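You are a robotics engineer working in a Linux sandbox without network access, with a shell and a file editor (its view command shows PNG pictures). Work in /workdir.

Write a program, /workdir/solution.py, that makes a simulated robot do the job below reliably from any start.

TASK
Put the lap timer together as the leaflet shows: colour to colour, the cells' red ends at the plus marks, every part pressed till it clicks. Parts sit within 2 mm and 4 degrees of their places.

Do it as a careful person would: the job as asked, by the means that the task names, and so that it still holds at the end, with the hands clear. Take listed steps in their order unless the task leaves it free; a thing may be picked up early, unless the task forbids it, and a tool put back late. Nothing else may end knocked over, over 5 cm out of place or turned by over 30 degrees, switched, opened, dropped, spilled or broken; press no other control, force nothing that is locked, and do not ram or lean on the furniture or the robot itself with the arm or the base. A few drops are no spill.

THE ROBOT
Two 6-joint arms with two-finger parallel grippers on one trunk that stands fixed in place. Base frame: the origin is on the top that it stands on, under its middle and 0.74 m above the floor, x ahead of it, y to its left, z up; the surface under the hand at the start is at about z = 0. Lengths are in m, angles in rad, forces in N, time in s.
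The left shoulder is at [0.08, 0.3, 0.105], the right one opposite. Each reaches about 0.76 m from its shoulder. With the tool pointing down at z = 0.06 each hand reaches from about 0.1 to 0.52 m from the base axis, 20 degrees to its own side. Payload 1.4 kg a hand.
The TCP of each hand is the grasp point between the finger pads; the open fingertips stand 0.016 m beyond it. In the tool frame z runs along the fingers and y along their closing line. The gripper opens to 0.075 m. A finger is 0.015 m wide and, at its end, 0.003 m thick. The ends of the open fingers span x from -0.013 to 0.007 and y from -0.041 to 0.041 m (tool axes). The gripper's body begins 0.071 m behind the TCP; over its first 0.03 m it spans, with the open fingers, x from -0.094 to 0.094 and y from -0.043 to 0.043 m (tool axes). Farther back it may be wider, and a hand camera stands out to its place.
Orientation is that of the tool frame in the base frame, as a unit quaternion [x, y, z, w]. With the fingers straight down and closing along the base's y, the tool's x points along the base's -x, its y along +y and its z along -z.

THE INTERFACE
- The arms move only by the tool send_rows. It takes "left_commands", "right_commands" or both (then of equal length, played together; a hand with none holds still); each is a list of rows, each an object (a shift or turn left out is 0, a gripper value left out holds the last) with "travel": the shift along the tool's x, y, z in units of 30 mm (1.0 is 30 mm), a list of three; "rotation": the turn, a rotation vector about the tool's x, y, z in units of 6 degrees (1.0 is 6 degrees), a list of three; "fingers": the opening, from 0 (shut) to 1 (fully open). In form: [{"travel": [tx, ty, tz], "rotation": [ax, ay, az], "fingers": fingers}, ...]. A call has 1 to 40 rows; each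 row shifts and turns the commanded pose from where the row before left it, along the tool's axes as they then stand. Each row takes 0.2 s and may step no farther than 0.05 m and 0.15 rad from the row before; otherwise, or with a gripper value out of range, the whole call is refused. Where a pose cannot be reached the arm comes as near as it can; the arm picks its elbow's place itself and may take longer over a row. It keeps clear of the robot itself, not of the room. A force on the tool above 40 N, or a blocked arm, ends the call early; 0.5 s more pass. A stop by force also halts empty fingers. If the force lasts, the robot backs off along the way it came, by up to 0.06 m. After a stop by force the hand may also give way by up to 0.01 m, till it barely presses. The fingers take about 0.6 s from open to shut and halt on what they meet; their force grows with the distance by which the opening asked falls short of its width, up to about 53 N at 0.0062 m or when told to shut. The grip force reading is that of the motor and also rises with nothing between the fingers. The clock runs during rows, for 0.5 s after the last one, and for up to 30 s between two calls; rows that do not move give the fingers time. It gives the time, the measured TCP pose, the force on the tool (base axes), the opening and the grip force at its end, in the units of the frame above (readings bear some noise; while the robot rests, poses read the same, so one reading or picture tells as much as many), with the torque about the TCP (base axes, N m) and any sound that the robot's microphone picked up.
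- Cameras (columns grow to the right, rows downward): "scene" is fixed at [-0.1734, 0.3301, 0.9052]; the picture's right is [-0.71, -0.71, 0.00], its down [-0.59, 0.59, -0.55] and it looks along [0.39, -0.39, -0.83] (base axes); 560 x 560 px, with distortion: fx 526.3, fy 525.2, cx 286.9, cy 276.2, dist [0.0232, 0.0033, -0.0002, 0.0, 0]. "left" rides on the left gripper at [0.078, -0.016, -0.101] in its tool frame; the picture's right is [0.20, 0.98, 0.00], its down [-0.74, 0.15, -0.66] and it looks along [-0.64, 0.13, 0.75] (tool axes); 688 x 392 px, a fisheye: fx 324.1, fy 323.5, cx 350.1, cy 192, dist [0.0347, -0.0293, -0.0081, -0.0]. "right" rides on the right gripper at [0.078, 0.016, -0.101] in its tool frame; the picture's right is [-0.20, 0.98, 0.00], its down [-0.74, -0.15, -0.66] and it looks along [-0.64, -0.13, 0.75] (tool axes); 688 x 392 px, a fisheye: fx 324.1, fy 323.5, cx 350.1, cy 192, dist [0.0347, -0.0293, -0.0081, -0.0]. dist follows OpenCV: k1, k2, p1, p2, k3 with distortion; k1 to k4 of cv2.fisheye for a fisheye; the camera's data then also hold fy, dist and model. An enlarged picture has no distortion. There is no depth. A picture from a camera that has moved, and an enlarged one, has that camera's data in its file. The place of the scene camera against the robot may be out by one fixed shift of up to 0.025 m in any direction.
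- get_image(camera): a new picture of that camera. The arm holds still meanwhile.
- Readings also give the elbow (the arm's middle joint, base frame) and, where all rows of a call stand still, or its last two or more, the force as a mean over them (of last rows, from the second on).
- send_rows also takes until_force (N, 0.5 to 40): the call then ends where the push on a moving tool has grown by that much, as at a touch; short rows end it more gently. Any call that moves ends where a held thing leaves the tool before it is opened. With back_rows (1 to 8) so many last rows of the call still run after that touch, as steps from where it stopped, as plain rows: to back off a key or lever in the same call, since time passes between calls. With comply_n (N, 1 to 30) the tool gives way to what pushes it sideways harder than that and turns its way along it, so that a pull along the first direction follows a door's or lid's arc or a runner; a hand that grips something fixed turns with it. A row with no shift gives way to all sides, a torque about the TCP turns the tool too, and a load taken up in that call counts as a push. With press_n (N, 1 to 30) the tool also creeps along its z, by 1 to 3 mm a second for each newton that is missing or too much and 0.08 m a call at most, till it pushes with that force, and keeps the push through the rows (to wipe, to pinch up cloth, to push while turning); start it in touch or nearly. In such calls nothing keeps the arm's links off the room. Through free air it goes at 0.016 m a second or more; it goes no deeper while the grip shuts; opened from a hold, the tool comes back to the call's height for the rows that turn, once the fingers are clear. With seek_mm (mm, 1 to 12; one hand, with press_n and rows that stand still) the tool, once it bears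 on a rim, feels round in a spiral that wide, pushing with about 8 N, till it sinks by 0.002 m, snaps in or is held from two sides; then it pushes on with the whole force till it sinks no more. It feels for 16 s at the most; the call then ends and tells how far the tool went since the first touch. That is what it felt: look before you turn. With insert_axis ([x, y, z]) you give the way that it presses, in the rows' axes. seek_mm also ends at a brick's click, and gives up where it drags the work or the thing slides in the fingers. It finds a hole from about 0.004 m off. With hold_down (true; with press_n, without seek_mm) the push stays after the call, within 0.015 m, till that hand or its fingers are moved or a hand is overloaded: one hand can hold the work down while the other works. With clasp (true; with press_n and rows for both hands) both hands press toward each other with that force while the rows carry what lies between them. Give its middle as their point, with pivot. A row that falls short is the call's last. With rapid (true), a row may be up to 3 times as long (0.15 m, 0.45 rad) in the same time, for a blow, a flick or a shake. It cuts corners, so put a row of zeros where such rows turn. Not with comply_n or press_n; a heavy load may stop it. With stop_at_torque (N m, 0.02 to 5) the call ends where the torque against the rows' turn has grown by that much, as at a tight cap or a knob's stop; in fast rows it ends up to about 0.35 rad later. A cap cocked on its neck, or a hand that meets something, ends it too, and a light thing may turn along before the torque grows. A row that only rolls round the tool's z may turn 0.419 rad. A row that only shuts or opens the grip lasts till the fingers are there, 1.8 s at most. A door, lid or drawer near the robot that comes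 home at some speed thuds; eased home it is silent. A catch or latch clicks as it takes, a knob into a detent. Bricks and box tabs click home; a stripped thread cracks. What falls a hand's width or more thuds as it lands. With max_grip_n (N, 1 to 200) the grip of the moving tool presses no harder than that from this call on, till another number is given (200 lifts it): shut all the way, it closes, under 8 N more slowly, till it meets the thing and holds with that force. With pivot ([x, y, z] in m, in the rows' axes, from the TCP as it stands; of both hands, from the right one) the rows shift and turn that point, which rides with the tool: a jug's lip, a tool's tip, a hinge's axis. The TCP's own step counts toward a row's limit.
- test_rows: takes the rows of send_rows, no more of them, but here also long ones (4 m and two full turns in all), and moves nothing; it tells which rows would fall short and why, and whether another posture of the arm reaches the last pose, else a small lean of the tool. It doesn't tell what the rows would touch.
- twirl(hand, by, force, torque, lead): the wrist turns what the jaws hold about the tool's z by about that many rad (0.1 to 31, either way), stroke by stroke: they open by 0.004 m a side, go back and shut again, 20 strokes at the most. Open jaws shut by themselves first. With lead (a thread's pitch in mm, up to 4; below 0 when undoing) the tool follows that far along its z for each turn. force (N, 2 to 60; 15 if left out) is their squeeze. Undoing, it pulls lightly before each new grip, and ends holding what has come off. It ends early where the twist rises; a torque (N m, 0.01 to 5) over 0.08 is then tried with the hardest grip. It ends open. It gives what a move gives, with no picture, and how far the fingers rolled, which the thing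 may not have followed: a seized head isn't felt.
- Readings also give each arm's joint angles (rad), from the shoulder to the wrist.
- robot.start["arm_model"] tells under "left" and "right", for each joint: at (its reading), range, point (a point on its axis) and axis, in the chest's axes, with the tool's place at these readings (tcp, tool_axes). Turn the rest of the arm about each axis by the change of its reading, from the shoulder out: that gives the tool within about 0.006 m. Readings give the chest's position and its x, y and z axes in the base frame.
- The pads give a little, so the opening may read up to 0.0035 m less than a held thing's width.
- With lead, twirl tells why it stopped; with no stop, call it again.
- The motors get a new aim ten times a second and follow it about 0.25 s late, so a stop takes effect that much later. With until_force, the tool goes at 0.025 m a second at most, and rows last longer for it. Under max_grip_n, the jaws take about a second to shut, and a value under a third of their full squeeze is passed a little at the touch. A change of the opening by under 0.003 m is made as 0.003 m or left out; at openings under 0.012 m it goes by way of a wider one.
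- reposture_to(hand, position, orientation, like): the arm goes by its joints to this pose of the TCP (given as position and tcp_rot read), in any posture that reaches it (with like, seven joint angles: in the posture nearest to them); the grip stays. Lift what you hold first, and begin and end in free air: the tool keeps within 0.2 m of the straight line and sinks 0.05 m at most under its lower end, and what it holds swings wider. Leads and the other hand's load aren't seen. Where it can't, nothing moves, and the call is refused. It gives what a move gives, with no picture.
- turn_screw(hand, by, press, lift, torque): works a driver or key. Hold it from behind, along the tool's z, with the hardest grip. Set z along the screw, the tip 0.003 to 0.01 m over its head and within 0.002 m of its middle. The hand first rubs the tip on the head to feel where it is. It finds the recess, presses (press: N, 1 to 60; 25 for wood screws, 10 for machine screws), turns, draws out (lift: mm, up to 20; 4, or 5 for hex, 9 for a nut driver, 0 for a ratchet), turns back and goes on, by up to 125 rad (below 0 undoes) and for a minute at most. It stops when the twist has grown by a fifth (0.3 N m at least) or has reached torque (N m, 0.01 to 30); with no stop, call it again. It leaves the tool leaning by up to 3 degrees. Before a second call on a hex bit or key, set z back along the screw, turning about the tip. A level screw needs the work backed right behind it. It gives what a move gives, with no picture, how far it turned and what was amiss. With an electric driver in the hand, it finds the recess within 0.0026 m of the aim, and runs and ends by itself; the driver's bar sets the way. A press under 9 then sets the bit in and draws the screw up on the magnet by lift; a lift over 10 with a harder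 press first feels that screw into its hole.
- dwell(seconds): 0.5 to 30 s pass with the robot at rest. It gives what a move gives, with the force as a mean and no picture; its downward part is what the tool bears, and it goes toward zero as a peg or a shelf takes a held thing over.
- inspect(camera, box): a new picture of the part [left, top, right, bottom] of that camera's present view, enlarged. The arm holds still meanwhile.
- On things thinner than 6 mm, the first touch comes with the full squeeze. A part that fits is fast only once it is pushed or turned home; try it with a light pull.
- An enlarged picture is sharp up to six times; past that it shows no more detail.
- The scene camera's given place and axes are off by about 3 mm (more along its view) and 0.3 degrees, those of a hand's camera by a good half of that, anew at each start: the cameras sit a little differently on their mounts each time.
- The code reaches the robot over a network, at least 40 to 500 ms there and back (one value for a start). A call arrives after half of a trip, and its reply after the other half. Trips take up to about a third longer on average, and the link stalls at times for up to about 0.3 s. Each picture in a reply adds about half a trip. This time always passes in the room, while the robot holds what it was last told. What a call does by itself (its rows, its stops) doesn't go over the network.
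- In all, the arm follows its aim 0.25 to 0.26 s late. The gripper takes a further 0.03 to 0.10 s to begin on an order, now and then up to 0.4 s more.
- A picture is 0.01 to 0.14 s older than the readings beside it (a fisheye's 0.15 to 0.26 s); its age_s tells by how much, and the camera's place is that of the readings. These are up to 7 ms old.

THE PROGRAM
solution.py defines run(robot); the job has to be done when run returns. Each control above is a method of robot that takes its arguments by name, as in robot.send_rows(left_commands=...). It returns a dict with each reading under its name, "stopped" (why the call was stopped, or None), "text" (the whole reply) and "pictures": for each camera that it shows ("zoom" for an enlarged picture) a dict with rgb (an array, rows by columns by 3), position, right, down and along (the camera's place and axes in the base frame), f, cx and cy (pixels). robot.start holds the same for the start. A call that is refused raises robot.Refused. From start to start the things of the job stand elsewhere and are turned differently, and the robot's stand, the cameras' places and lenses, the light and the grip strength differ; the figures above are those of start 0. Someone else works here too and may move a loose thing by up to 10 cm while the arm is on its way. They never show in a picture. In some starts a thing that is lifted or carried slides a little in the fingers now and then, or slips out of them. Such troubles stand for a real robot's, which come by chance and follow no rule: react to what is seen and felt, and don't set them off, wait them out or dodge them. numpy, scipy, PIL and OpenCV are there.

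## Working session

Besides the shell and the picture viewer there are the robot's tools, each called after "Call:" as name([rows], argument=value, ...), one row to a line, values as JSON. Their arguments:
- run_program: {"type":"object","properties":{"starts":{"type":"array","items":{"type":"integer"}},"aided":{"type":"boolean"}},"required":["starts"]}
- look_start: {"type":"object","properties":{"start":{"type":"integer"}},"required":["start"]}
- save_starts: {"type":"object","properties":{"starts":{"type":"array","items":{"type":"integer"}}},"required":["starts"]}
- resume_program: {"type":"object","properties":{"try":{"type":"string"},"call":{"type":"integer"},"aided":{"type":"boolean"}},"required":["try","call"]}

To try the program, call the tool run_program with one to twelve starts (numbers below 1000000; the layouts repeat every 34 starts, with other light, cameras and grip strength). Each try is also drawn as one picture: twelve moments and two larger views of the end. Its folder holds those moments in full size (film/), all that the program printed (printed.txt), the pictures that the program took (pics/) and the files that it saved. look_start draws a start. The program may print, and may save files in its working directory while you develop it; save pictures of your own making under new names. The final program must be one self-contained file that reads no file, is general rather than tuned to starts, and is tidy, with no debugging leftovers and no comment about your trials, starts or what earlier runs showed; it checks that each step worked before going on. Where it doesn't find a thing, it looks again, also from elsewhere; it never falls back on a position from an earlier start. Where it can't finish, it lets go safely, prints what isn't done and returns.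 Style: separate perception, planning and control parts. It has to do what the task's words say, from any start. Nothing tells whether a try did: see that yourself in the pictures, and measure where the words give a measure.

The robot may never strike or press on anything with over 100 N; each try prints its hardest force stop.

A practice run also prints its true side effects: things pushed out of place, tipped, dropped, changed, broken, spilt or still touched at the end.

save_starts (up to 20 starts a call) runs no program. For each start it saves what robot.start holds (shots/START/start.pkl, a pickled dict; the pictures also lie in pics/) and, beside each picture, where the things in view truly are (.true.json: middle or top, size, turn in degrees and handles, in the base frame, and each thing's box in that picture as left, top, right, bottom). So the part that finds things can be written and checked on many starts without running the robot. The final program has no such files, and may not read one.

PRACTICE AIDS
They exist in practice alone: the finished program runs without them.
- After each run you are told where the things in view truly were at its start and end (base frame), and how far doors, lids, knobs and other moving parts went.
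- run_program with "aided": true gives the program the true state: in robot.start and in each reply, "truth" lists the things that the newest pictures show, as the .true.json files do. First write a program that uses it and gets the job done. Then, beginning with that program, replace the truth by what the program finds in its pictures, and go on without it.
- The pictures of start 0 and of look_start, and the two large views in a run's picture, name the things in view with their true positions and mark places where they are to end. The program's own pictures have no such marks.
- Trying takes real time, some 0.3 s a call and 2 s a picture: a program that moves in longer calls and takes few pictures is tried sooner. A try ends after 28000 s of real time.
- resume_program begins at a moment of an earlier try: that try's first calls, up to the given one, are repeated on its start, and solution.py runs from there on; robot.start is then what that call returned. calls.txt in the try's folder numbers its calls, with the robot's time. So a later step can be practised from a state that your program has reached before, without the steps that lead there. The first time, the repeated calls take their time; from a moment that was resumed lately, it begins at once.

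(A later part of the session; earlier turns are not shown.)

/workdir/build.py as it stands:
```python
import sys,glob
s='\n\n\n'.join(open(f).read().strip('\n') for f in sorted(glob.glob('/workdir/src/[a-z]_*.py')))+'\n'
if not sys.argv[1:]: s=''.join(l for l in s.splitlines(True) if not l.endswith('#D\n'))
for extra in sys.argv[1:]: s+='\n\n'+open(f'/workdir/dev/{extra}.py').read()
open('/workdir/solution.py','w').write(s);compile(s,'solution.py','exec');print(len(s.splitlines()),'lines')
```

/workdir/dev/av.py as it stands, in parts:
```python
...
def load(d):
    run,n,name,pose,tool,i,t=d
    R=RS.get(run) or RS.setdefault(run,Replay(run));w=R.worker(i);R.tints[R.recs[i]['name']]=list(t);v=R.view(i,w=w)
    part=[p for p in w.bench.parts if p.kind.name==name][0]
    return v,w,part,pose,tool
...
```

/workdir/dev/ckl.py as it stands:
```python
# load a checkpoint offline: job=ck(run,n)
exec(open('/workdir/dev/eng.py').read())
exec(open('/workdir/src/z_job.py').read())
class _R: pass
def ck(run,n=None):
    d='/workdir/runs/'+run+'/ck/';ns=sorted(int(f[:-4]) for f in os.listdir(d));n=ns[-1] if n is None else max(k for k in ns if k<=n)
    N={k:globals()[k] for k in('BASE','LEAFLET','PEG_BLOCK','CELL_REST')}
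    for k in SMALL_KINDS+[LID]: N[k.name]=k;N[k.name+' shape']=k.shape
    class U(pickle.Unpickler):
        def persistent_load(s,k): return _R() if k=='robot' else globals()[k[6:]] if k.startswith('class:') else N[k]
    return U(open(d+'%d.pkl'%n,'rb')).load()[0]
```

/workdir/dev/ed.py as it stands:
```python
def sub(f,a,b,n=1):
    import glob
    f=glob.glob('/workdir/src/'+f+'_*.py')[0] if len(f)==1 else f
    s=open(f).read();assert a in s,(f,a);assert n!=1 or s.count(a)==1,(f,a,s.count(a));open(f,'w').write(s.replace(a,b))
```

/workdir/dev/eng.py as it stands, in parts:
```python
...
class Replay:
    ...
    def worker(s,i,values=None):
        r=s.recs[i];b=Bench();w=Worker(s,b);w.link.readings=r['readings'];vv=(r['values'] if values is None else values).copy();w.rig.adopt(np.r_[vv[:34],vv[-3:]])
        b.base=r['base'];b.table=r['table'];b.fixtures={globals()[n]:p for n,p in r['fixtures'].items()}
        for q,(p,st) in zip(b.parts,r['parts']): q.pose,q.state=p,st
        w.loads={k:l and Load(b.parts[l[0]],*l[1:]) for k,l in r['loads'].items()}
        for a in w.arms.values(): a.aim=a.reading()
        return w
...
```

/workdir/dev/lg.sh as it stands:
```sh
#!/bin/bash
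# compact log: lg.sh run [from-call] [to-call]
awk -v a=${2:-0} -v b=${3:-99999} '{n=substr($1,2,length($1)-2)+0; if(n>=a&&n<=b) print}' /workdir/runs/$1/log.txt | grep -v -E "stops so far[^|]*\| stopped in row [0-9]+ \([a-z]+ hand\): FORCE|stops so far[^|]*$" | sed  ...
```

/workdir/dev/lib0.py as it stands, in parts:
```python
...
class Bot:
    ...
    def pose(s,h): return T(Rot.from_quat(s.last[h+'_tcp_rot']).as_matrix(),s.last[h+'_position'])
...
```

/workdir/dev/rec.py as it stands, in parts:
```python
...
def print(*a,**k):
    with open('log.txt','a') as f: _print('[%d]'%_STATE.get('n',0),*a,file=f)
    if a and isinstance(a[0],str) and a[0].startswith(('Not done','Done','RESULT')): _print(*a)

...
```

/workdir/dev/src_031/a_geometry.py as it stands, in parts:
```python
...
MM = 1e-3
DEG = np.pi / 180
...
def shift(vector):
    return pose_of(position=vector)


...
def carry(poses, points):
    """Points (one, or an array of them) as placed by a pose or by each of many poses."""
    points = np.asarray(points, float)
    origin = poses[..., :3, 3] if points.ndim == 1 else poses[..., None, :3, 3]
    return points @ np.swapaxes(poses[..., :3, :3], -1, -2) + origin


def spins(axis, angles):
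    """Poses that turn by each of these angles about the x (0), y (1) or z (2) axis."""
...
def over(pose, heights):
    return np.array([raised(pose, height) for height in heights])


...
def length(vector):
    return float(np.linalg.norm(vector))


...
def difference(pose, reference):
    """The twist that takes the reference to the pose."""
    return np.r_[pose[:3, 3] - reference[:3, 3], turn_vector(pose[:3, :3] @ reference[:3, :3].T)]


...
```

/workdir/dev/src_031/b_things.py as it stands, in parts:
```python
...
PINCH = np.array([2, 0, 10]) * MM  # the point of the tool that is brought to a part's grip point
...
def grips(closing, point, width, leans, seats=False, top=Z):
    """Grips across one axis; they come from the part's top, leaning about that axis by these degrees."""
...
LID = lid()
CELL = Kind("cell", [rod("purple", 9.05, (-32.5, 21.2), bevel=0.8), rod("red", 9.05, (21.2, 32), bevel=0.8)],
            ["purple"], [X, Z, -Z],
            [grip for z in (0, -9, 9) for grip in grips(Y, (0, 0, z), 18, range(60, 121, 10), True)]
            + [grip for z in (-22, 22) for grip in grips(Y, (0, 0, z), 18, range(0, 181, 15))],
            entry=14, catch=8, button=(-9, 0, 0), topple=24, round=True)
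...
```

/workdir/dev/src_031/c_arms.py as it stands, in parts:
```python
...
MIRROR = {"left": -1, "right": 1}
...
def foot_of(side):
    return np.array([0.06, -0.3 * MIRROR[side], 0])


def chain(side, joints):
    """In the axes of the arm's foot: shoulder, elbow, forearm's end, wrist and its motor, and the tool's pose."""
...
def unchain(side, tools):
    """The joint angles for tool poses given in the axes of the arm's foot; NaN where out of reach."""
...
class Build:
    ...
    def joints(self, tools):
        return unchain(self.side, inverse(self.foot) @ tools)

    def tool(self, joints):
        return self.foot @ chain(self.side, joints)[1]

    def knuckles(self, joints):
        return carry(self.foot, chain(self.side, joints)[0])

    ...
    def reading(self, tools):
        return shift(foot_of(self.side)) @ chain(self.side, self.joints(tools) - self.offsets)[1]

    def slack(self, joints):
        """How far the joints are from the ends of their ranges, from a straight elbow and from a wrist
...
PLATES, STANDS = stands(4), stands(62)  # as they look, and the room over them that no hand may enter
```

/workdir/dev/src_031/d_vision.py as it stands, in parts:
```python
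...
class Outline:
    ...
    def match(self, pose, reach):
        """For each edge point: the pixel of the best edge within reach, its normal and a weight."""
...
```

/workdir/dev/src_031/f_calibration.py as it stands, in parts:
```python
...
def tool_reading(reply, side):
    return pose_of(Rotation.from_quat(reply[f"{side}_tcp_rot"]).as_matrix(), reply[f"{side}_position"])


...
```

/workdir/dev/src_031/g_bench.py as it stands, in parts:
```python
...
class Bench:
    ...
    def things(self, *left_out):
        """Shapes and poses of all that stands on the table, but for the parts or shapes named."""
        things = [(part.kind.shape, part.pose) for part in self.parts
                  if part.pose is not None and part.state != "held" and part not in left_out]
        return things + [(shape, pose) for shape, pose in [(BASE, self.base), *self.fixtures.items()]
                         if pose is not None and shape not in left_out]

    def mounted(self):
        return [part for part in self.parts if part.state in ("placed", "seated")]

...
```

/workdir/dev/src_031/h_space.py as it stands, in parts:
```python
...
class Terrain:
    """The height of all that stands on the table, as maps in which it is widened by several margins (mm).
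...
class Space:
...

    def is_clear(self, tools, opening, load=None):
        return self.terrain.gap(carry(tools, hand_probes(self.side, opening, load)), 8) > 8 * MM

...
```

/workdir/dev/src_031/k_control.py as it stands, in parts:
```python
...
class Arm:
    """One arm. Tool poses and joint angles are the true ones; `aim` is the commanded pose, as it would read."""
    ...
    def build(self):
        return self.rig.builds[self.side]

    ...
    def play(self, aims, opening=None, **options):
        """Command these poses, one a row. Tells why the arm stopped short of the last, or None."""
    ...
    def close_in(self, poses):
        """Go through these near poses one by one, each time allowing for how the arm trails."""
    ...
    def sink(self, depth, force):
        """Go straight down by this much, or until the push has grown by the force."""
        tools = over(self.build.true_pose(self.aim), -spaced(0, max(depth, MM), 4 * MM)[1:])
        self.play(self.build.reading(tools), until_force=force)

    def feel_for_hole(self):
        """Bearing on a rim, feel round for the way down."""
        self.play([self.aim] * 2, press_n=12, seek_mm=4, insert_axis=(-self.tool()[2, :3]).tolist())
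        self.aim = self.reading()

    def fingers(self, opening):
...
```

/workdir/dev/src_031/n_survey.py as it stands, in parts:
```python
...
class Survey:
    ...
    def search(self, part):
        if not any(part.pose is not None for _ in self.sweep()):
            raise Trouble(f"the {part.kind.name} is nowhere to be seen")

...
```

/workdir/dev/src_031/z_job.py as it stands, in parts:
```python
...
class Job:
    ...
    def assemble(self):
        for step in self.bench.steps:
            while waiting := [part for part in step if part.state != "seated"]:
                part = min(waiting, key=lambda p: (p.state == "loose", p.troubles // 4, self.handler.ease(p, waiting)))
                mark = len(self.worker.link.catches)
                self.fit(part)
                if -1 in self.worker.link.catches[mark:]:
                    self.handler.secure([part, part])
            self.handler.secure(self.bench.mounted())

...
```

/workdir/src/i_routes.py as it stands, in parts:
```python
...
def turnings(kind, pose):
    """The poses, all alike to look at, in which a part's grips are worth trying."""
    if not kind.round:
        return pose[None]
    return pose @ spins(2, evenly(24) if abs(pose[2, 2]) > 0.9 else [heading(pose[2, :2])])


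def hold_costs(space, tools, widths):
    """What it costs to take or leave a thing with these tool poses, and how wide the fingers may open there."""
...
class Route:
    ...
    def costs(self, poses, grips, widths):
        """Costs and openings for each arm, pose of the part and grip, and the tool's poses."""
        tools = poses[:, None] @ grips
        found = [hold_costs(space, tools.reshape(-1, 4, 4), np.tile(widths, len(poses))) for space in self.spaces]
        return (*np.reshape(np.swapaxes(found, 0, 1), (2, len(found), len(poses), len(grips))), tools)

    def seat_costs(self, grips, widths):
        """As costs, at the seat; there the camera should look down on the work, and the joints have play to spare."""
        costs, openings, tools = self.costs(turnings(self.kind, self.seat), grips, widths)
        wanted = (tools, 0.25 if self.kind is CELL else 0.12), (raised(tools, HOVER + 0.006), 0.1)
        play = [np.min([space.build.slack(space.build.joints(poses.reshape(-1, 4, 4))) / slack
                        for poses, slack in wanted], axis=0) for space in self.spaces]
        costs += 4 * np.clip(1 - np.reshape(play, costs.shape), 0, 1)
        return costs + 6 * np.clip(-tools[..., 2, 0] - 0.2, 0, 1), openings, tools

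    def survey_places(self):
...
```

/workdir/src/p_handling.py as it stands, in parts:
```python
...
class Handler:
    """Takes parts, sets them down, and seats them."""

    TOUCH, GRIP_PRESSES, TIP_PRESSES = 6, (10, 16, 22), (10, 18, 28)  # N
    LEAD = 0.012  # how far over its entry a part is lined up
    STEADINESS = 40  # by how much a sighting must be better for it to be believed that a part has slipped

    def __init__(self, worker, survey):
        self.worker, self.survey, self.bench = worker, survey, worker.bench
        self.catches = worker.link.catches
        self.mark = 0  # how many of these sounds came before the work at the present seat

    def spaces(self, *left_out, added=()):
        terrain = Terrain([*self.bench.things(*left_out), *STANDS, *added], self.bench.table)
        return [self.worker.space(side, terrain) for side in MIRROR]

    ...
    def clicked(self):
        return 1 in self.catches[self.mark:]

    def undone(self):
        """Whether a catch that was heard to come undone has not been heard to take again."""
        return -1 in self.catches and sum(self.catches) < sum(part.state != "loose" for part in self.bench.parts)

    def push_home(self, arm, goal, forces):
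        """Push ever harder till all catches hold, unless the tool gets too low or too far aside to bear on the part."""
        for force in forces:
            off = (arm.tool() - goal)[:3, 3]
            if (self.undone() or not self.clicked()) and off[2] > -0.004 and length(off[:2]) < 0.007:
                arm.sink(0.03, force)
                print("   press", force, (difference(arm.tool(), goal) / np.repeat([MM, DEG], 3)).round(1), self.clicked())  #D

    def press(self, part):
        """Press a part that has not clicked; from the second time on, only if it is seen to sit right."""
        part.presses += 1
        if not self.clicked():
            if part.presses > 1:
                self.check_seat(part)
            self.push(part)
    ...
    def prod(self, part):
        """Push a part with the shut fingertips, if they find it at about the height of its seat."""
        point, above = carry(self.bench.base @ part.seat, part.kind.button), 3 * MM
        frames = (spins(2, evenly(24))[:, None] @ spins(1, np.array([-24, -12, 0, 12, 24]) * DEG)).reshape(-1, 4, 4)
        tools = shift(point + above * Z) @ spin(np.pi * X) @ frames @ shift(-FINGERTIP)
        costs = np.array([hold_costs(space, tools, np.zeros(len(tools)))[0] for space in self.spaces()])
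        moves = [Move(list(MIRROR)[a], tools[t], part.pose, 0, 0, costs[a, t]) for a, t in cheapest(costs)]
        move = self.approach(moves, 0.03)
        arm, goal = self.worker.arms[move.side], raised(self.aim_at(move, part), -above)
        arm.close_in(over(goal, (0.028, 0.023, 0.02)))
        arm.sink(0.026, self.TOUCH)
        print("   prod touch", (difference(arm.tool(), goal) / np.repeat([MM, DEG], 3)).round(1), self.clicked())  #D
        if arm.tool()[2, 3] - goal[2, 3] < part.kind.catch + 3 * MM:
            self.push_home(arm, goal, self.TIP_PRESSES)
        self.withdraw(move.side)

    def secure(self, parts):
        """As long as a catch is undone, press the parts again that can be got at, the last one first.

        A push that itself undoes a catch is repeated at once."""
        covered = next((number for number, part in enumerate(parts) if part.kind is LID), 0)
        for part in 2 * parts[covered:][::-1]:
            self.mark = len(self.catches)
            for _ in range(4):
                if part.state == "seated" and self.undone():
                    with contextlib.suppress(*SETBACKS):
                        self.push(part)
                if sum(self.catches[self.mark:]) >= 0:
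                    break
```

```bash
cd /workdir && cat > dev/k4.py <<'E'
exec(open('/workdir/dev/ckl.py').read())
import glob,re
out=[]
for d in sorted(glob.glob('/workdir/runs/03[12]_*')):
    V=[]
    with open(d+'/views.pkl','rb') as f:
        while True:
            try: v=pickle.load(f);V.append((v['n'],v['name'],v['readings']))
            except EOFError: break
    ev=None
    for l in open(d+'/log.txt'):
        m=re.match(r'\[(\d+)\]\s+(.*)',l)
        if not m: continue
        n,t=int(m[1]),m[2]
        if t.startswith('seat '): what=re.match(r'seat (.*) (left|right)',t)[1]
        if t.startswith('above') or t.startswith('regrip') or t.startswith('prod touch'):
            _,side,r=[v for v in V if v[0]<=n and v[1]!='scene'][-1]
            T=shift(-foot_of(side))@tool_reading(r,side);q=unchain(side,T);k=chain(side,q)[0]
            lev=(spins(2,-MIRROR[side]*q[0])[:3,:3]@(carry(T,PINCH)-k[2]))
            ev=dict(run=d[-12:],n=n,what=what if t.startswith('above') else t.split()[0],lev=lev[:2],lean=T[2,0],pop=0,drift=0,F=0,seek=0);out.append(ev)
        if t.startswith('=='): ev=None
        if ev is None: continue
        if 'heard' in t: ev['pop']+=t.count('pop')
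        if t.startswith('seek'): ev['seek']=1
        if t.startswith('press '):
            x=np.array(re.search(r'\[(.*)\]',t)[1].split(),float);ev['drift']=np.hypot(*x[:2]);ev['F']=int(t.split()[1])
pickle.dump(out,open('/workdir/dev/k4.pkl','wb'))
for key in ('aerial','regrip','receiver','knob','lid','cell','processor','prod'):
    E=[e for e in out if key in e['what']]
    print(key,len(E),'pops',sum(e['pop']>0 for e in E))
    for lo,hi in ((0,.04),(.04,.06),(.06,.08),(.08,.1),(.1,1)):
        B=[e for e in E if lo<=np.hypot(*e['lev'])<hi]
        if B: print('   lever',lo,hi,'n',len(B),'pop',sum(e['pop']>0 for e in B),'drift %.1f'%np.mean([e['drift'] for e in B]),'F %.0f'%np.mean([e['F'] for e in B]),'seek',sum(e['seek'] for e in B))
for e in out:
    if e['pop'] and e['what']!='regrip': print(e['run'],e['n'],e['what'],e['lev'].round(3),'lean %.2f'%e['lean'],e['pop'],'drift %.1f'%e['drift'],e['F'],e['seek'])
E
python dev/k4.py
```

```text
aerial 60 pops 17
   lever 0 0.04 n 20 pop 5 drift 0.6 F 14 seek 4
   lever 0.06 0.08 n 10 pop 1 drift 1.2 F 14 seek 3
   lever 0.08 0.1 n 26 pop 9 drift 2.0 F 13 seek 12
   lever 0.1 1 n 4 pop 2 drift 3.1 F 15 seek 1
regrip 35 pops 11
   lever 0 0.04 n 21 pop 9 drift 0.8 F 22 seek 0
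   lever 0.08 0.1 n 10 pop 1 drift 2.7 F 21 seek 0
   lever 0.1 1 n 4 pop 1 drift 3.8 F 20 seek 0
receiver 59 pops 0
   lever 0 0.04 n 23 pop 0 drift 0.9 F 14 seek 4
   lever 0.04 0.06 n 26 pop 0 drift 0.9 F 12 seek 2
   lever 0.06 0.08 n 6 pop 0 drift 0.8 F 14 seek 0
   lever 0.08 0.1 n 2 pop 0 drift 0.9 F 16 seek 0
   lever 0.1 1 n 2 pop 0 drift 0.6 F 13 seek 0
knob 17 pops 1
   lever 0 0.04 n 4 pop 0 drift 0.2 F 4 seek 3
   lever 0.04 0.06 n 10 pop 0 drift 0.8 F 7 seek 6
   lever 0.1 1 n 3 pop 1 drift 1.7 F 20 seek 1
lid 13 pops 0
   lever 0 0.04 n 7 pop 0 drift 1.2 F 7 seek 3
   lever 0.04 0.06 n 4 pop 0 drift 1.3 F 12 seek 2
   lever 0.06 0.08 n 1 pop 0 drift 1.9 F 16 seek 0
   lever 0.1 1 n 1 pop 0 drift 1.5 F 22 seek 0
cell 27 pops 0
   lever 0 0.04 n 13 pop 0 drift 0.4 F 4 seek 0
   lever 0.04 0.06 n 11 pop 0 drift 0.5 F 11 seek 0
   lever 0.06 0.08 n 1 pop 0 drift 0.0 F 0 seek 0
   lever 0.1 1 n 2 pop 0 drift 0.6 F 13 seek 0
processor 13 pops 0
   lever 0 0.04 n 5 pop 0 drift 1.2 F 16 seek 0
   lever 0.04 0.06 n 4 pop 0 drift 0.6 F 8 seek 1
   lever 0.06 0.08 n 1 pop 0 drift 0.8 F 10 seek 0
   lever 0.08 0.1 n 3 pop 0 drift 0.9 F 9 seek 2
prod 9 pops 0
   lever 0 0.04 n 1 pop 0 drift 2.6 F 28 seek 0
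   lever 0.04 0.06 n 2 pop 0 drift 1.5 F 9 seek 0
   lever 0.08 0.1 n 4 pop 0 drift 0.0 F 0 seek 0
   lever 0.1 1 n 2 pop 0 drift 0.0 F 0 seek 0
/031_start67 700 red aerial [-0.017  0.009] lean -0.11 1 drift 0.9 22 0
/031_start67 749 blue aerial [-0.005 -0.014] lean -0.17 1 drift 0.4 22 0
/031_start67 853 yellow aerial [0.016 0.074] lean 0.17 1 drift 2.2 22 0
032_start104 726 green aerial [0.052 0.091] lean 0.30 1 drift 7.6 22 0
032_start104 916 yellow aerial [ 0.052 -0.089] lean 0.29 1 drift 2.3 22 0
032_start105 1064 yellow aerial [-0.024  0.003] lean -0.09 1 drift 1.0 22 0
032_start114 625 red aerial [0.035 0.091] lean 0.29 1 drift 7.6 16 1
032_start114 818 blue aerial [ 0.    -0.003] lean -0.18 1 drift 0.4 22 0
032_start114 945 yellow aerial [0.041 0.087] lean 0.27 2 drift 3.5 22 1
032_start116 691 blue aerial [-0.     0.098] lean 0.30 1 drift 1.9 22 0
032_start116 797 red aerial [ 0.013 -0.082] lean 0.22 1 drift 2.1 22 0
032_start116 851 yellow aerial [0.007 0.099] lean 0.31 1 drift 2.5 22 0
032_start117 621 yellow aerial [0.018 0.09 ] lean 0.26 2 drift 10.8 22 0
032_start117 833 red aerial [ 0.005 -0.087] lean 0.23 1 drift 2.1 22 0
032_start117 958 blue aerial [-0.006  0.001] lean -0.16 2 drift 1.2 22 0
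032_start117 1142 knob [-0.019  0.107] lean 0.36 1 drift 1.4 22 1
032_start121 629 red aerial [0.015 0.091] lean 0.27 1 drift 2.7 22 0
032_start125 654 red aerial [ 0.013 -0.092] lean 0.27 1 drift 2.4 22 0
```

```bash
cd /workdir && for p in "031_start67 700" "031_start67 749" "032_start104 726" "032_start105 1064" "032_start116 691" "032_start116 851" "032_start121 629" "032_start125 654" "032_start117 958" "032_start114 818"; do set -- $p; echo "-- $p"; W=100 dev/lg.sh $1 $2 $(($2+6)) | grep -E "touch|press|heard|seek" | sed -e 's/send_rows: //' -e 's/ (.* hand): FORCE//' | tr '\n' ';' ; echo; done
```

```text
-- 031_start67 700
[701] touch [0.1 -0.5 -0.5 0.1 -0.4 -0.] False;[702] press 10 [-0.2 -0.2 -0.2 0.2 -0.5 -0.] False;[703] heard: snap, pop | stopped in row 4;[703] press 16 [-0.7 -0.1 -1.9 0.3 -0.5 -0.] True;[704] press 22 [0.5 -0.7 -2.3 0.4 -0.6 -0.1] True;[705] heard: snap;
-- 031_start67 749
[750] touch [0.1 -0.1 0.7 0.1 -0. 0.] False;[751] heard: snap, pop | stopped in row 3;[751] press 10 [-0.4 -0.1 0.8 0.1 -0.3 -0.1] True;[752] press 16 [-0.3 -0.3 0.5 0.3 -0.5 -0.2] True;[753] heard: snap | stopped in row 4;[753] press 22 [0.4 -0.2 -0.8 0.2 -0.7 -0.2] True;
-- 032_start104 726
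[727] touch [0.8 1.9 1.4 0. -0.6 -0.2] False;[728] press 10 [0.7 2. 0.6 0.2 -0.8 -0.2] False;[729] heard: snap, pop | stopped in row 5;[729] press 16 [2.5 1.7 -0.1 0.1 -1.3 -0.1] True;[730] press 22 [7.1 2.8 -1.6 0.8 -4.7 -0.1] True;
-- 032_start105 1064
[1065] touch [0.9 -0.2 -1. -0. -0.2 -0.] False;[1066] press 10 [0.9 -0.3 -1.3 -0. -0.2 -0.] False;[1067] heard: snap, pop | stopped in row 3;[1067] press 16 [0.9 -0.4 -1.4 0. -0.3 -0.] True;[1068] heard: snap | stopped in row 4;[1068] press 22 [0.9 0.4 -2.6 0.4 -0.8 0.1] True;
-- 032_start116 691
[692] touch [-1.3 1.4 -0.6 0.3 -0.2 0.2] False;[693] press 10 [-0.9 1.9 -0.6 0.3 -0.4 0.] False;[694] heard: snap, pop | stopped in row 3;[694] press 16 [-0.4 3.2 -0.4 0.9 -0.4 0.1] True;[695] heard: snap | stopped in row 4;[695] press 22 [-0.4 1.9 -2.4 1.2 -0.4 0.1] True;
-- 032_start116 851
[852] touch [-0.6 0.8 1.5 0.5 0.2 -0.1] False;[853] press 10 [-0.7 0.9 1.1 0.8 0.1 -0.1] False;[854] heard: snap, pop | stopped in row 3;[854] press 16 [-1.1 1. 0.7 0.7 -0.1 -0.1] True;[855] heard: snap | stopped in row 5;[855] press 22 [-0.6 2.4 -0.8 1.8 -0.1 -0.6] True;
-- 032_start121 629
[630] touch [0.9 1.9 1.1 0.2 -0.4 0.1] False;[631] press 10 [0.8 1.5 0.8 0.4 -0.4 0.1] False;[632] heard: snap, pop | stopped in row 4;[632] press 16 [1.5 2.1 -0.6 0.7 -0.9 0.] True;[633] heard: snap | stopped in row 5;[633] press 22 [1.6 2.2 -1.1 1.4 -2.3 -0.6] True;
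-- 032_start125 654
[655] touch [-0.6 -0.8 2.1 -0.5 0.1 0.] False;[656] press 10 [-0.5 -0.5 1.2 -0.8 0.3 0.2] False;[657] heard: snap, pop | stopped in row 4;[657] press 16 [-0.8 -1. 0.7 -1.5 0.4 0.4] True;[658] heard: snap | stopped in row 5;[658] press 22 [-1.2 -2.1 -0.8 -3. 0.4 0.6] True;
-- 032_start117 958
[959] touch [0.4 -0.1 0.8 -0.3 -0.3 0.1] False;[960] heard: snap, pop | stopped in row 3;[960] press 10 [0.4 -0.1 -0.5 -0.3 -0.3 0.2] True;[961] heard: snap | stopped in row 4;[961] press 16 [0.1 -1.2 -1. -0.6 -0.8 0.1] True;[962] heard: pop | stopped in row 5;[962] press 22 [0.4 -1.1 -1.1 -0.6 -0.9 0.2] True;[963] heard: snap;
-- 032_start114 818
[819] touch [0.5 0.1 0.7 -0. -0.1 0.2] False;[820] press 10 [0.1 -0. -0.3 0. -0.3 0.2] False;[821] heard: snap, pop | stopped in row 4;[821] press 16 [-0.4 0.1 -0.6 0.2 -0.4 0.1] True;[822] press 22 [-0.2 0.3 -1.9 0.3 -0.8 0.3] True;[823] heard: snap;
```

```bash
cd /workdir && for d in runs/02[4-7]_* runs/03[12]_*; do grep -h -B1 "seek \[" $d/log.txt 2>/dev/null | grep -o "heard: [a-z, ]*" ; done | sort | uniq -c; cat dev/seek_test.py | head -30; grep -rl "press_n" dev/*.py dev/src_024 runs/0*/solution.py | head -5; grep -h "press_n" runs/0*/solution.py | sort | uniq -c
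```

```text
      1 heard: pop, pop
      1 heard: pop, snap 
     23 heard: snap 
      1 heard: snap, pop 
import numpy as np
from scipy.spatial.transform import Rotation
def run(robot):
    side='SIDE';r=robot.start;R=Rotation.from_quat(r[side+'_tcp_rot']).as_matrix();p0=np.array(r[side+'_position'])
    z=[{"travel":[0,0,0],"rotation":[0,0,0]}]*2
    q=robot.send_rows(**{side+'_commands':z},press_n=12,seek_mm=SEEK,insert_axis=(-R[2]).tolist())
    print('seek SEEK',((np.array(q[side+'_position'])-p0)*1e3).round(1),q['time_s']-r['time_s'],[l[:150] for l in q['text'].splitlines() if 'touch' in l or 'heard' in l or 'stopped' in l])
dev/seek_test.py
dev/src_024/k_control.py
runs/011_start12/solution.py
runs/011_start20/solution.py
runs/015_start1/solution.py
     10             arm.play([arm.aim] * 2, press_n=10, seek_mm=4, insert_axis=axis.tolist())
     53         self.play([self.aim] * 2, press_n=12, seek_mm=4, insert_axis=(-self.tool()[2, :3]).tolist())
      2     go([C[0]]*10,'press',press_n=15)
      2     go([C[0]]*10,'press',press_n=28)
      1     q=robot.send_rows(**{side+'_commands':z},press_n=12,seek_mm=7,insert_axis=(-R[2]).tolist())
```

```bash
cd /workdir && cp -r src dev/src_032 && python - <<'E'
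exec(open('/workdir/dev/ed.py').read())
sub('h','''    def is_clear(self, tools, opening, load=None):''','''    def push_costs(self, tools):
        """A toll for poses in which the soft wrist doesn't stand over the fingers, so that a push would go sideways."""
        wrists = self.build.knuckles(self.build.joints(tools))[:, 2]
        return np.nan_to_num(14 * np.maximum(np.linalg.norm((wrists - tools[:, :3, 3])[:, :2], axis=1) - 0.04, 0))

    def is_clear(self, tools, opening, load=None):''')
sub('i','''        costs += 4 * np.clip(1 - np.reshape(play, costs.shape), 0, 1)
''','''        costs += 4 * np.clip(1 - np.reshape(play, costs.shape), 0, 1)
        costs += np.reshape([space.push_costs(tools.reshape(-1, 4, 4)) for space in self.spaces], costs.shape)
''')
sub('p','''        costs = np.array([hold_costs(space, tools, np.zeros(len(tools)))[0] for space in self.spaces()])
''','''        costs = np.array([hold_costs(space, tools, np.zeros(len(tools)))[0] + space.push_costs(tools)
                          for space in self.spaces()])
''')
sub('p','''        """Push ever harder till all catches hold, unless the tool gets too low or too far aside to bear on the part."""
        for force in forces:
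            off = (arm.tool() - goal)[:3, 3]
            if (self.undone() or not self.clicked()) and off[2] > -0.004 and length(off[:2]) < 0.007:
                arm.sink(0.03, force)
''','''        """Push ever harder till all catches hold, unless the tool gets too low or too far aside to bear on the part.

        Where a push has bent the hand aside, it is set right before the next."""
        start = arm.tool()
        for force in forces:
            off, drift = (arm.tool() - goal)[:3, 3], (arm.tool() - start)[:3, 3]
            if (self.undone() or not self.clicked()) and off[2] > -0.004 and length(off[:2]) < 0.007:
                if length(drift[:2]) > 0.002:
                    with contextlib.suppress(Trouble):
                        arm.close_in(over(start, [drift[2] - MM]))
                    print("   recentred", (difference(arm.tool(), goal) / np.repeat([MM, DEG], 3)).round(1), self.clicked())  #D
                arm.sink(0.03, force)
''')
sub('p','''    def secure(self, parts):
        """As long as a catch is undone, press the parts again that can be got at, the last one first.

        A push that itself undoes a catch is repeated at once."""
        covered = next((number for number, part in enumerate(parts) if part.kind is LID), 0)
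        for part in 2 * parts[covered:][::-1]:
''','''    def secure(self, suspect=None):
        """As long as a catch is undone, press again: a suspect and the lid, or else all parts that can be got at.

        A push that itself undoes a catch is repeated at once."""
        parts = self.bench.mounted()
        lid = [part for part in parts if part.kind is LID]
        for part in 2 * ([suspect, *lid] if suspect else parts[parts.index(lid[0]) if lid else 0:]):
''')
sub('z','''self.handler.secure([part, part])''','''self.handler.secure(part)''')
sub('z','''self.handler.secure(self.bench.mounted())''','''self.handler.secure()''')
E
W=100 dev/lg.sh 032_start116 560 900 | grep "==" ; ls runs/032_start116/ck | sort -n | tail -22 | tr '\n' ' '
```

```text
[562] == lid held t 1238 cpu 224
[568] == lid loose t 1252 cpu 225
[582] == lid held t 1277 cpu 227
[600] == blue aerial loose t 1315 cpu 232
[614] == blue aerial held t 1342 cpu 238
[620] == blue aerial loose t 1364 cpu 240
[640] == blue aerial held t 1402 cpu 245
[646] == blue aerial loose t 1417 cpu 246
[661] == blue aerial held t 1448 cpu 250
[667] == blue aerial loose t 1465 cpu 252
[681] == blue aerial held t 1486 cpu 253
[697] == green aerial loose t 1521 cpu 255
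[711] == green aerial held t 1549 cpu 260
[717] == green aerial loose t 1568 cpu 262
[731] == green aerial held t 1596 cpu 264
[746] == red aerial loose t 1635 cpu 266
[765] == red aerial held t 1676 cpu 273
[771] == red aerial loose t 1695 cpu 275
[787] == red aerial held t 1723 cpu 277
[803] == yellow aerial loose t 1756 cpu 279
[819] == yellow aerial held t 1789 cpu 285
[825] == yellow aerial loose t 1806 cpu 287
[841] == yellow aerial held t 1836 cpu 289
[857] == knob loose t 1874 cpu 294
[871] == knob held t 1898 cpu 296
600.pkl 614.pkl 620.pkl 640.pkl 646.pkl 661.pkl 667.pkl 681.pkl 697.pkl 711.pkl 717.pkl 731.pkl 746.pkl 765.pkl 771.pkl 787.pkl 803.pkl 819.pkl 825.pkl 841.pkl 857.pkl 871.pkl 
```

```bash
cd /workdir && cat > dev/opts.py <<'E'
STOP=lambda job,part: job.worker.link.readings['time_s']>3000
RESUME='/workdir/runs/032_start116/ck/667.pkl'
def PATCH(job):
    old=Arm.sink
    def sink(self,depth,force):
        if depth!=0.03: return old(self,depth,force)
        self.play([self.aim]*8, press_n=force-2, insert_axis=(-self.tool()[2, :3]).tolist())
        print('   F',self.link.readings[self.side+'_ft_force'],self.link.readings['time_s'],self.link.readings['text'].split('stops so far')[-1][-200:].replace('\n','|') if 0 else '')
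        self.aim=self.reading()
    Arm.sink=sink
E
python build.py x_common xj
```

```text
2712 lines
```

Call:
resume_program(try="032_start116", call=667)

```text
start 116: the program ran to its end; ended at 1940 s after 234 calls; force stops 0; side effects: none; picture: runs/035_start116/film.png
truly, at the start (base frame, m): red receiver middle [0.361, 0.007, 0.011], turned -3.0 degrees; yellow receiver middle [0.173, -0.244, 0.011], turned 179.0 degrees; green receiver middle [0.119, -0.012, 0.011], turned -94.0 degrees; blue receiver middle [0.45, -0.078, 0.011], turned -63.0 degrees; purple cell middle [0.158, -0.337, 0.013], turned -110.0 degrees; purple cell middle [0.288, -0.469, 0.009], turned 33.0 degrees; processor module middle [0.075, -0.468, 0.014], turned 54.0 degrees; grey timer lid middle [0.46, -0.509, 0.024], turned 6.0 degrees; red stub aerial middle [0.278, 0.194, 0.008], turned 110.0 degrees; yellow stub aerial middle [0.273, 0.055, 0.008], turned 127.0 degrees; green stub aerial middle [0.416, 0.088, 0.016], turned 7.0 degrees; blue stub aerial middle [0.477, 0.052, 0.008], turned -2.0 degrees; orange menu knob middle [0.185, -0.473, 0.008], turned 112.0 degrees; peg block middle [0.396, 0.149, 0.011], turned -108.0 degrees; cell rest middle [0.183, -0.346, 0.004], turned -110.0 degrees; timer base middle [0.3, -0.17, 0.016], turned -90.0 degrees
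truly, at the end (base frame, m): red receiver middle [0.334, -0.098, 0.037], turned -90.0 degrees; yellow receiver middle [0.334, -0.146, 0.037], turned -91.0 degrees; green receiver middle [0.333, -0.194, 0.037], turned -90.0 degrees; blue receiver middle [0.333, -0.242, 0.037], turned -91.0 degrees; processor module middle [0.266, -0.17, 0.036], turned -90.0 degrees; grey timer lid middle [0.3, -0.17, 0.037], turned -90.0 degrees; red stub aerial middle [0.342, -0.098, 0.08], turned -157.0 degrees; yellow stub aerial middle [0.342, -0.146, 0.08], turned -152.0 degrees; green stub aerial middle [0.341, -0.194, 0.08], turned 46.0 degrees; blue stub aerial middle [0.341, -0.242, 0.08], turned 8.0 degrees; orange menu knob middle [0.26, -0.17, 0.054], turned 158.0 degrees; cell rest middle [0.181, -0.345, 0.004], turned -110.0 degrees; timer base middle [0.3, -0.17, 0.016], turned -90.0 degrees; peg block middle [0.396, 0.149, 0.011], turned -108.0 degrees
RESULT [] troubles 6 cpu 55
```

```bash
cd /workdir; W=130 dev/lg.sh 035_start116 | grep -E "touch|press|heard|seek|Trouble|seat |F \[|recentr|regrip|above" | sed -e 's/send_rows: //' -e 's/ (.* hand): FORCE//'
```

```text
[704] seat green aerial right cost 0.4 tool [0.351 -0.19 0.113] [-0.257 0.005 -0.966] w 0.018 0.032
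[710] above [-0.2 -0.4 12.3 -0.1 -0.1 -0.]
[711] touch [-0.6 0.3 2.2 -0. 0.1 0.1] False
[712] F [-0.7, -0.2, 8.0] 1556.8 
[712] press 10 [-0.9 0.8 1.2 0. -0.2 0.1] False
[713] F [0.0, -0.1, 15.2] 1559.4 
[713] press 16 [-1.2 0.7 0.7 0.2 -0.4 0.1] False
[714] heard: snap
[714] F [-1.1, 0.0, 20.6] 1562.0 
[714] press 22 [-1.7 0.4 -0.4 0.2 -0.5 0.1] True
[760] Trouble: the right arm was stopped: stopped in row 11 (right hand): the held thing left the tool
[781] seat red aerial right cost 0.5 tool [0.349 -0.094 0.112] [-0.273 0. -0.962] w 0.018 0.032
[787] above [-1. -0.6 11.7 -0.2 0.2 -0.1]
[788] touch [-1.1 -0.3 9.9 0. -0.2 -0.1] False
[790] the right tool went since the first touch: [0.0014, 0.0002, -0.011] | heard: snap | stopped in row 2 (right hand)
[790] seek [0.4 -0.3 -1.2 0.4 -0.7 0.1] True
[833] seat yellow aerial right cost 0.5 tool [0.349 -0.142 0.112] [-0.274 -0.007 -0.962] w 0.018 0.032
[839] above [0.1 -0.1 13.6 0.1 0.1 -0.1]
[840] touch [-0.2 1. 0.6 0.3 -0.1 0.1] False
[841] F [-0.6, -1.2, 8.6] 1826.7 
[841] press 10 [-0.2 0.8 -0.4 0.4 -0.3 -0.1] False
[842] F [-1.0, 0.0, 15.1] 1829.3 
[842] press 16 [-0.4 1.1 -1.6 0.6 -0.5 -0.] False
[843] heard: snap
[843] F [-1.4, 0.2, 20.3] 1831.8 
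[843] press 22 [-0.3 0.6 -2.8 0.5 -0.8 -0.1] True
[862] seat blue aerial right cost 0.5 tool [0.35 -0.237 0.115] [-0.273 -0.006 -0.962] w 0.018 0.032
[868] above [-0.1 0.1 13.2 0.1 -0.3 -0.3]
[869] touch [-0.7 -0. 1.6 0.1 -0.3 -0.4] False
[870] F [-1.5, -0.8, 7.8] 1882.0 
[870] press 10 [-0.9 0.4 0.7 0.2 -0.5 -0.4] False
[871] heard: snap
[871] F [-0.6, 0.0, 15.8] 1884.6 
[871] press 16 [-1. 0.2 -0.6 0.1 -0.6 -0.3] True
[890] seat knob right cost 0.0 tool [0.268 -0.164 0.064] [-0.191 0.013 -0.981] w 0.022 0.036
[896] above [-0.2 -0.3 11.4 0.1 0.1 -0.]
[897] heard: snap | stopped in row 5
[897] touch [-0.1 -0.5 1. -0.1 -0.3 -0.1] True
```

```bash
cd /workdir && python - <<'E'
exec(open('/workdir/dev/ed.py').read())
sub('p','''TOUCH, GRIP_PRESSES, TIP_PRESSES = 6, (10, 16, 22), (10, 18, 28)  # N''','''TOUCH, GRIP_PRESSES, TIP_PRESSES = 6, (12, 18, 24), (14, 22, 30)  # N''')
sub('p','''                arm.sink(0.03, force)
''','''                arm.bear_down(force)
''')
sub('k','''    def feel_for_hole(self):
        """Bearing on a rim, feel round for the way down."""
        self.play([self.aim] * 2, press_n=12, seek_mm=4, insert_axis=(-self.tool()[2, :3]).tolist())
        self.aim = self.reading()
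''','''    def bear_down(self, force, rows=8, **options):
        """Press straight down with a steady force."""
        self.play([self.aim] * rows, press_n=force, insert_axis=(-self.tool()[2, :3]).tolist(), **options)
        self.aim = self.reading()

    def feel_for_hole(self):
        """Bearing on a rim, feel round for the way down."""
        self.bear_down(12, rows=2, seek_mm=4)
''')
E
W=170 dev/lg.sh 032_start107 395 445 | cut -c1-170; grep -h "left the tool" runs/03[12]_*/log.txt | grep Trouble | cut -c1-110 | wc -l
```

```text
[398] examine cell [948, 948, 948, 585, 948, 948, 585] q1.00 f0.99 [0.4 1.1 -0.9 0.1 0.3 -0.1]
[398] Trouble: nothing round the cell can be moved
[398] == cell loose t 787 cpu 170
[401] examine cell [949, 949, 951, 951, 593, 951, 594] q1.00 f0.99 [-0.1 0.2 -0.7 0.1 -0. 0.2]
[401] Trouble: nothing round the cell can be moved
[401] == cell loose t 790 cpu 171
[404] examine cell [969, 969, 970, 609, 969, 970, 608] q1.00 f0.99 [0.2 0.3 -0.7 0. -0. 0.1]
[404] Trouble: nothing round the cell can be moved
[404] == cell loose t 794 cpu 174
[407] examine cell [1125, 1121, 1126, 1125, 94, 548, 1120] q0.92 f0.93 [0.7 -0.8 1.4 1. -0.1 -0.1]
[407] take cell right cost 0.0 tool [0.32 -0.523 0.019] [0.012 -0. -1.] w 0.018 0.032
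[415] sank [0.3 0.2 0.3 -0.1 0.1 0.2] width 0.017
[417] in hand 826 826 q0.80 f0.90 [0.2 -0.4 -1.5 -0. -0.2 0.2]
[417] == cell held t 813 cpu 175
[420] seat cell right cost 0.0 tool [0.267 -0.234 0.034] [0.002 -0.003 -1.] w 0.018 0.032
[421] in hand 929 929 q0.83 f0.98 [0.7 0.1 -0.2 0. 0.3 0.1]
[422] timer 0.66 682 [0.8 0.6 -0.8 -0.3 0.1 0.] [0.07 0.11 0.24 0.18 0.19 0.08]
[422] off by [-3.3 -0.9 0.5 0.7 -0. -0.1]
[424] timer 0.66 667 [1.3 0.6 -0.3 -0.2 -0. 0.1] [0.07 0.12 0.25 0.19 0.19 0.08]
[424] off by [-1.2 0.2 0.4 0.2 -0. -0.1]
[432] above [-0.3 0.2 6.6 0.5 -0.3 0.1]
[433] touch [0.2 -0. 4.1 0.1 -0.2 0.1] False
[434] send_rows: heard: snap | stopped in row 4 (right hand): FORCE
[434] press 10 [0.3 -0. 0.4 0.3 0.2 0.3] True
[436] == cell loose t 836 cpu 178
[440] examine cell [953, 953, 954, 589, 954, 954, 590] q1.00 f0.99 [-0.1 -0.4 -0.7 -0. 0. -0.1]
[440] Trouble: nothing round the cell can be moved
[440] == cell loose t 843 cpu 180
[443] examine cell [950, 950, 953, 592, 953, 952, 592] q1.00 f0.99 [-0.2 0.1 -0.7 0. -0. 0.1]
[443] Trouble: nothing round the cell can be moved
[443] == cell loose t 847 cpu 183
19
```

```bash
cd /workdir && for d in runs/03[12]_*; do echo "# $(basename $d)"; awk '/== /{last=$0} /Trouble.*left the tool/{print substr(last,1,45) " -> " substr($0,1,70); f=1} f&&/found|examine/{print "      " substr($0,1,120); f=0}' $d/log.txt; done
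```

```text
# 031_start64
[256] == red receiver loose t 559 cpu 142 -> [269] Trouble: the left arm was stopped: stopped in row 6 (left hand):
      [274]    found [('red receiver', [488.0, 410.0, 12.0])] lost []
[553] == lid held t 1086 cpu 231 -> [555] Trouble: the right arm was stopped: stopped in row 20 (right han
      [560]    found [('lid', [378.0, -84.0, 28.0])] lost []
# 031_start67
# 031_start74
# 031_start93
# 032_start104
[153] == red receiver held t 344 cpu 97 -> [155] Trouble: the left arm was stopped: stopped in row 17 (left hand)
      [160]    found [('red receiver', [410.0, 421.0, 12.0])] lost []
[262] == yellow receiver held t 532 cpu 135 -> [264] Trouble: the left arm was stopped: stopped in row 13 (left hand)
      [269]    found [('yellow receiver', [476.0, 200.0, 12.0])] lost []
[505] == processor held t 950 cpu 207 -> [507] Trouble: the right arm was stopped: stopped in row 10 (right han
      [512]    found [('processor', [256.0, -259.0, 21.0])] lost []
[617] == red aerial loose t 1134 cpu 238 -> [630] Trouble: the left arm was stopped: stopped in row 6 (left hand):
      [635]    found [('red aerial', [293.0, 225.0, 33.0])] lost []
[676] == green aerial held t 1220 cpu 253 -> [678] Trouble: the left arm was stopped: stopped in row 6 (left hand):
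      [683]    found [('green aerial', [338.0, 461.0, 8.0])] lost []
# 032_start105
# 032_start106
[296] == yellow receiver held t 599 cpu 140 -> [298] Trouble: the left arm was stopped: stopped in row 26 (left hand)
      [303]    found [('yellow receiver', [284.0, 451.0, 11.0])] lost []
[950] == knob held t 1733 cpu 302 -> [952] Trouble: the right arm was stopped: stopped in row 7 (right hand
      [957]    found [('knob', [303.0, -201.0, 8.0])] lost []
# 032_start107
[359] == cell held t 724 cpu 159 -> [361] Trouble: the right arm was stopped: stopped in row 10 (right han
      [369]    found [('cell', [105.0, -236.0, 10.0])] lost []
# 032_start111
# 032_start114
# 032_start116
[140] == yellow receiver held t 379 cpu 101 -> [142] Trouble: the right arm was stopped: stopped in row 14 (right han
      [147]    found [('yellow receiver', [185.0, -157.0, 11.0])] lost []
[514] == processor held t 1153 cpu 212 -> [516] Trouble: the right arm was stopped: stopped in row 5 (right hand
      [521]    found [('processor', [130.0, -480.0, 20.0])] lost []
# 032_start117
[447] == processor held t 804 cpu 176 -> [449] Trouble: the left arm was stopped: stopped in row 36 (left hand)
      [454]    found [('processor', [178.0, 122.0, 20.0])] lost []
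[571] == yellow aerial held t 1019 cpu 208 -> [573] Trouble: the left arm was stopped: stopped in row 31 (left hand)
      [578]    found [('yellow aerial', [422.0, 231.0, 8.0])] lost []
# 032_start121
[486] == lid held t 896 cpu 181 -> [488] Trouble: the right arm was stopped: stopped in row 7 (right hand
      [493]    found [('lid', [463.0, -324.0, 25.0])] lost []
[600] == red aerial held t 1075 cpu 206 -> [602] Trouble: the left arm was stopped: stopped in row 10 (left hand)
      [607]    found [('red aerial', [426.0, 60.0, 33.0])] lost []
[704] == green aerial held t 1252 cpu 226 -> [706] Trouble: the left arm was stopped: stopped in row 9 (left hand):
      [711]    found [('green aerial', [452.0, 243.0, 9.0])] lost []
# 032_start125
[765] == yellow aerial held t 1444 cpu 249 -> [767] Trouble: the left arm was stopped: stopped in row 9 (left hand):
      [772]    found [('yellow aerial', [315.0, 183.0, 33.0])] lost []
[816] == knob held t 1530 cpu 257 -> [818] Trouble: the right arm was stopped: stopped in row 19 (right han
      [829]    found [('knob', [259.0, -166.0, 8.0])] lost []
```

```bash
cd /workdir && W=200 dev/lg.sh 032_start107 325 372; cat > dev/k5.py <<'E'
exec(open('/workdir/dev/ckl.py').read())
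np.set_printoptions(precision=3,suppress=True,linewidth=160)
for n in (359,364):
    j=ck('032_start107',n);print(n,j.worker.arms['right'].tool()[:3,3],[ (p.state,None if p.pose is None else (p.pose[:3,3],p.pose[:3,2])) for p in j.bench.parts if p.kind is CELL])
print(j.bench.base[:3,3])
E
python dev/k5.py; ls runs/032_start107/ck | sort -n | tr '\n' ' '
```

```text
[331] sank [0.5 -0.4 -0.4 -0.1 0.2 -0.3] width 0.021
[333] in hand 602 602 q0.77 f0.89 [-1.1 0.2 0.2 -0.5 0.1 -0.1]
[333] == blue receiver held t 688 cpu 154
[336] seat blue receiver right cost 0.0 tool [0.335 -0.243 0.043] [0.003 -0.006 -1.] w 0.022 0.036
[337] in hand 619 619 q0.76 f0.92 [0.5 -0.1 -0.2 -0.8 0.3 -0.3]
[338] timer 0.7 574 [1.2 -0.1 0. 0.1 0.1 -0.1] [0.16 0.06 0.24 0.14 0.29 0.09]
[338] off by [-1.1 1.5 1.3 0.8 0.2 0.5]
[342] above [0.9 -0.1 8.7 -0.2 -0. -0.1]
[343] send_rows: heard: snap | stopped in row 4 (right hand): FORCE
[343] touch [0.1 1. -0.3 0.2 0.1 -0.1] True
[345] == cell loose t 706 cpu 156
[349] examine cell [1207, 1207, 1207, 1198, 160, 476, 392] q0.96 f0.96 [0.3 -1.1 0.1 -1.5 3.3 -0.1]
[349] take cell right cost 0.1 tool [0.2 -0.383 0.02] [0.042 0. -0.999] w 0.018 0.032
[357] sank [1.7 -0.8 0.1 -0.1 -0. -0.2] width 0.017
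[359] in hand 630 630 q0.75 f0.74 [0.1 0. 0.8 -0. -0.2 0.7]
[359] == cell held t 724 cpu 159
[361] send_rows: stopped in row 10 (right hand): the held thing left the tool
[361] Trouble: the right arm was stopped: stopped in row 10 (right hand): the held thing left the tool
[362] == cell loose t 729 cpu 159
[369] found [('cell', [105.0, -236.0, 10.0])] lost []
[369] == cell loose t 740 cpu 161
359 [ 0.202 -0.384  0.054] [('held', (array([ 0.198, -0.384,  0.011]), array([-0.904, -0.425,  0.042]))), ('loose', (array([ 0.319, -0.52 ,  0.009]), array([-0.069, -0.998,  0.006])))]
364 [ 0.236 -0.229  0.067] [('loose', None), ('loose', (array([ 0.319, -0.52 ,  0.009]), array([-0.069, -0.998,  0.006])))]
[ 0.301 -0.171  0.   ]
100.pkl 115.pkl 121.pkl 135.pkl 141.pkl 156.pkl 171.pkl 187.pkl 193.pkl 207.pkl 213.pkl 229.pkl 242.pkl 259.pkl 265.pkl 279.pkl 293.pkl 310.pkl 317.pkl 333.pkl 345.pkl 359.pkl 362.pkl 369.pkl 394.pkl 398.pkl 401.pkl 404.pkl 417.pkl 436.pkl 440.pkl 443.pkl 446.pkl 450.pkl 455.pkl 458.pkl 461.pkl 464.pkl 
```

```bash
cd /workdir && cat > dev/k6.py <<'E'
exec(open('/workdir/dev/ckl.py').read())
np.set_printoptions(precision=3,suppress=True,linewidth=160)
j=ck('032_start107',443);p=[p for p in j.bench.parts if p.kind is CELL and p.state=='loose'][0]
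print(p.pose)
for name,st in (('STANDS',STANDS),('PLATES',PLATES)):
    t=Terrain([*j.bench.things(p),*st],j.bench.table)
    for gname,G in (('across',CELL.grips),('ends',grips(Z,(0,0,0),64.5,range(-60,61,10),top=X))):
        pose=turnings(CELL,p.pose)[0]
        tools=np.array([pose@g.pose for g in G]);w=np.array([g.width for g in G])
        for side in MIRROR:
            sp=j.worker.space(side,t);c,o=hold_costs(sp,tools,w)
            sl=sp.build.slack(sp.build.joints(tools))
            print(name,gname,side,'reach',(sl>0.04).sum(),'ok',np.isfinite(c).sum(),[(round(c[i],1),tools[i][:3,3].round(3).tolist(),tools[i][:3,2].round(2).tolist(),tools[i][:3,0].round(1).tolist()) for i in np.argsort(c)[:2] if np.isfinite(c[i])])
E
python dev/k6.py; sed -n 1,40p dev/t_self2.py
```

```text
[[ 0.002 -1.     0.008  0.104]
 [ 0.018 -0.008 -1.    -0.235]
 [ 1.     0.002  0.018  0.01 ]
 [ 0.     0.     0.     1.   ]]
STANDS across left reach 16 ok 0 []
STANDS across right reach 32 ok 0 []
STANDS ends left reach 0 ok 0 []
STANDS ends right reach 11 ok 0 []
PLATES across left reach 16 ok 0 []
PLATES across right reach 32 ok 0 []
PLATES ends left reach 0 ok 0 []
PLATES ends right reach 11 ok 0 []
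from eng import *
import re
from scipy.optimize import minimize
D=pickle.load(open('/workdir/runs/010_start9/self.pkl','rb'))
B={s:Build(s,shift(foot_of(s)),np.zeros(6)) for s in MIRROR}
home=np.array([0,.436,1.26,1.44,1.57,0])
K=[];TT=[];Yy=[];SG=[]
for h,q0,q,txt in D:
    txt=txt if isinstance(txt,str) else txt["text"]
    J=np.array([q0+(q-q0)*i/12 for i in range(1,13)]);T=B[h].tool(J);kn=B[h].knuckles(J)
    m=re.search(r'fall short: row (\d+)[^(]*\(([^)]*)',txt);k=int(m.group(1))-1 if m else 12
    for i in range(max(0,k-4),min(k+1,12)): K.append(kn[i]);TT.append(T[i]);Yy.append(i==k);SG.append(MIRROR[h])
K=np.array(K);TT=np.array(TT);Yy=np.array(Yy);SG=np.array(SG)
balls=np.array([(0,30,5),(0,-30,5),(-15,35,-25),(-15,-35,-25),(89,16,-112),(45,0,-112),(-78,40,-72),(-78,-40,-72),(-5,40,-72),(-5,-40,-72),(-44,0,-110)])*MM
H=np.array([carry(T,balls*[1,s,1]) for T,s in zip(TT,SG)])
own=np.array([[.06,-.3*s,0] for s in SG])[:,None];oth=own*[1,-1,1]
names=['col','upper','fore','post','foot','ocol','plate','oplate']
def box(P,c):
    d=np.maximum(np.abs(P-c)-[.037,.102,.004],0);return np.linalg.norm(d,axis=-1)
Dm=np.stack([gaps_to_segment(H,own,K[:,:1]),gaps_to_segment(H,K[:,:1],K[:,1:2]),gaps_to_segment(H,K[:,1:2],K[:,2:3]),gaps_to_segment(H,POST[0],POST[1]),gaps_to_segment(H,0*Z,.06*Z),gaps_to_segment(H,oth,oth+.105*Z),box(H,own),box(H,oth)],-1)*1e3
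gi=[0,0,1,1,2,3,4,4,5,5,6]
p0=np.array([15,20,24,18,25,25,42, 45,40,35,25,40,45,0,0.])
def gap(p): return (Dm-p[:7][gi][None,:,None]-p[7:][None,None]).reshape(len(H),-1)
def loss(p):
    g=gap(p).min(1);z=np.where(Yy,g,-g)/4
    return np.sum(np.minimum(np.logaddexp(0,z),2+.1*z.clip(0)))+np.sum(((p-p0)/12)**2)/2
r=minimize(loss,p0,method='Powell');p=r.x;print(loss(p0),r.fun,p.round())
G=gap(p);g=G.min(1);w=G.argmin(1)
print(np.histogram(g[~Yy],[-99,-20,-10,-5,0,5,10,20,30])[0],np.histogram(g[Yy],[-99,-20,-10,-5,0,5,10,20,30,99])[0])
from collections import Counter
print(Counter((int(gi[i//8]),names[i%8]) for i in w[Yy]))
for i in np.flatnonzero(Yy&(g>5)): print(round(g[i]),gi[w[i]//8],names[w[i]%8],TT[i][:3,3],TT[i][:3,0],TT[i][:3,2],SG[i])
```

```bash
cd /workdir && echo "STOP=lambda job,part: job.worker.link.readings['time_s']>3000" > dev/opts.py && python build.py x_common xj
```

```text
2716 lines
```

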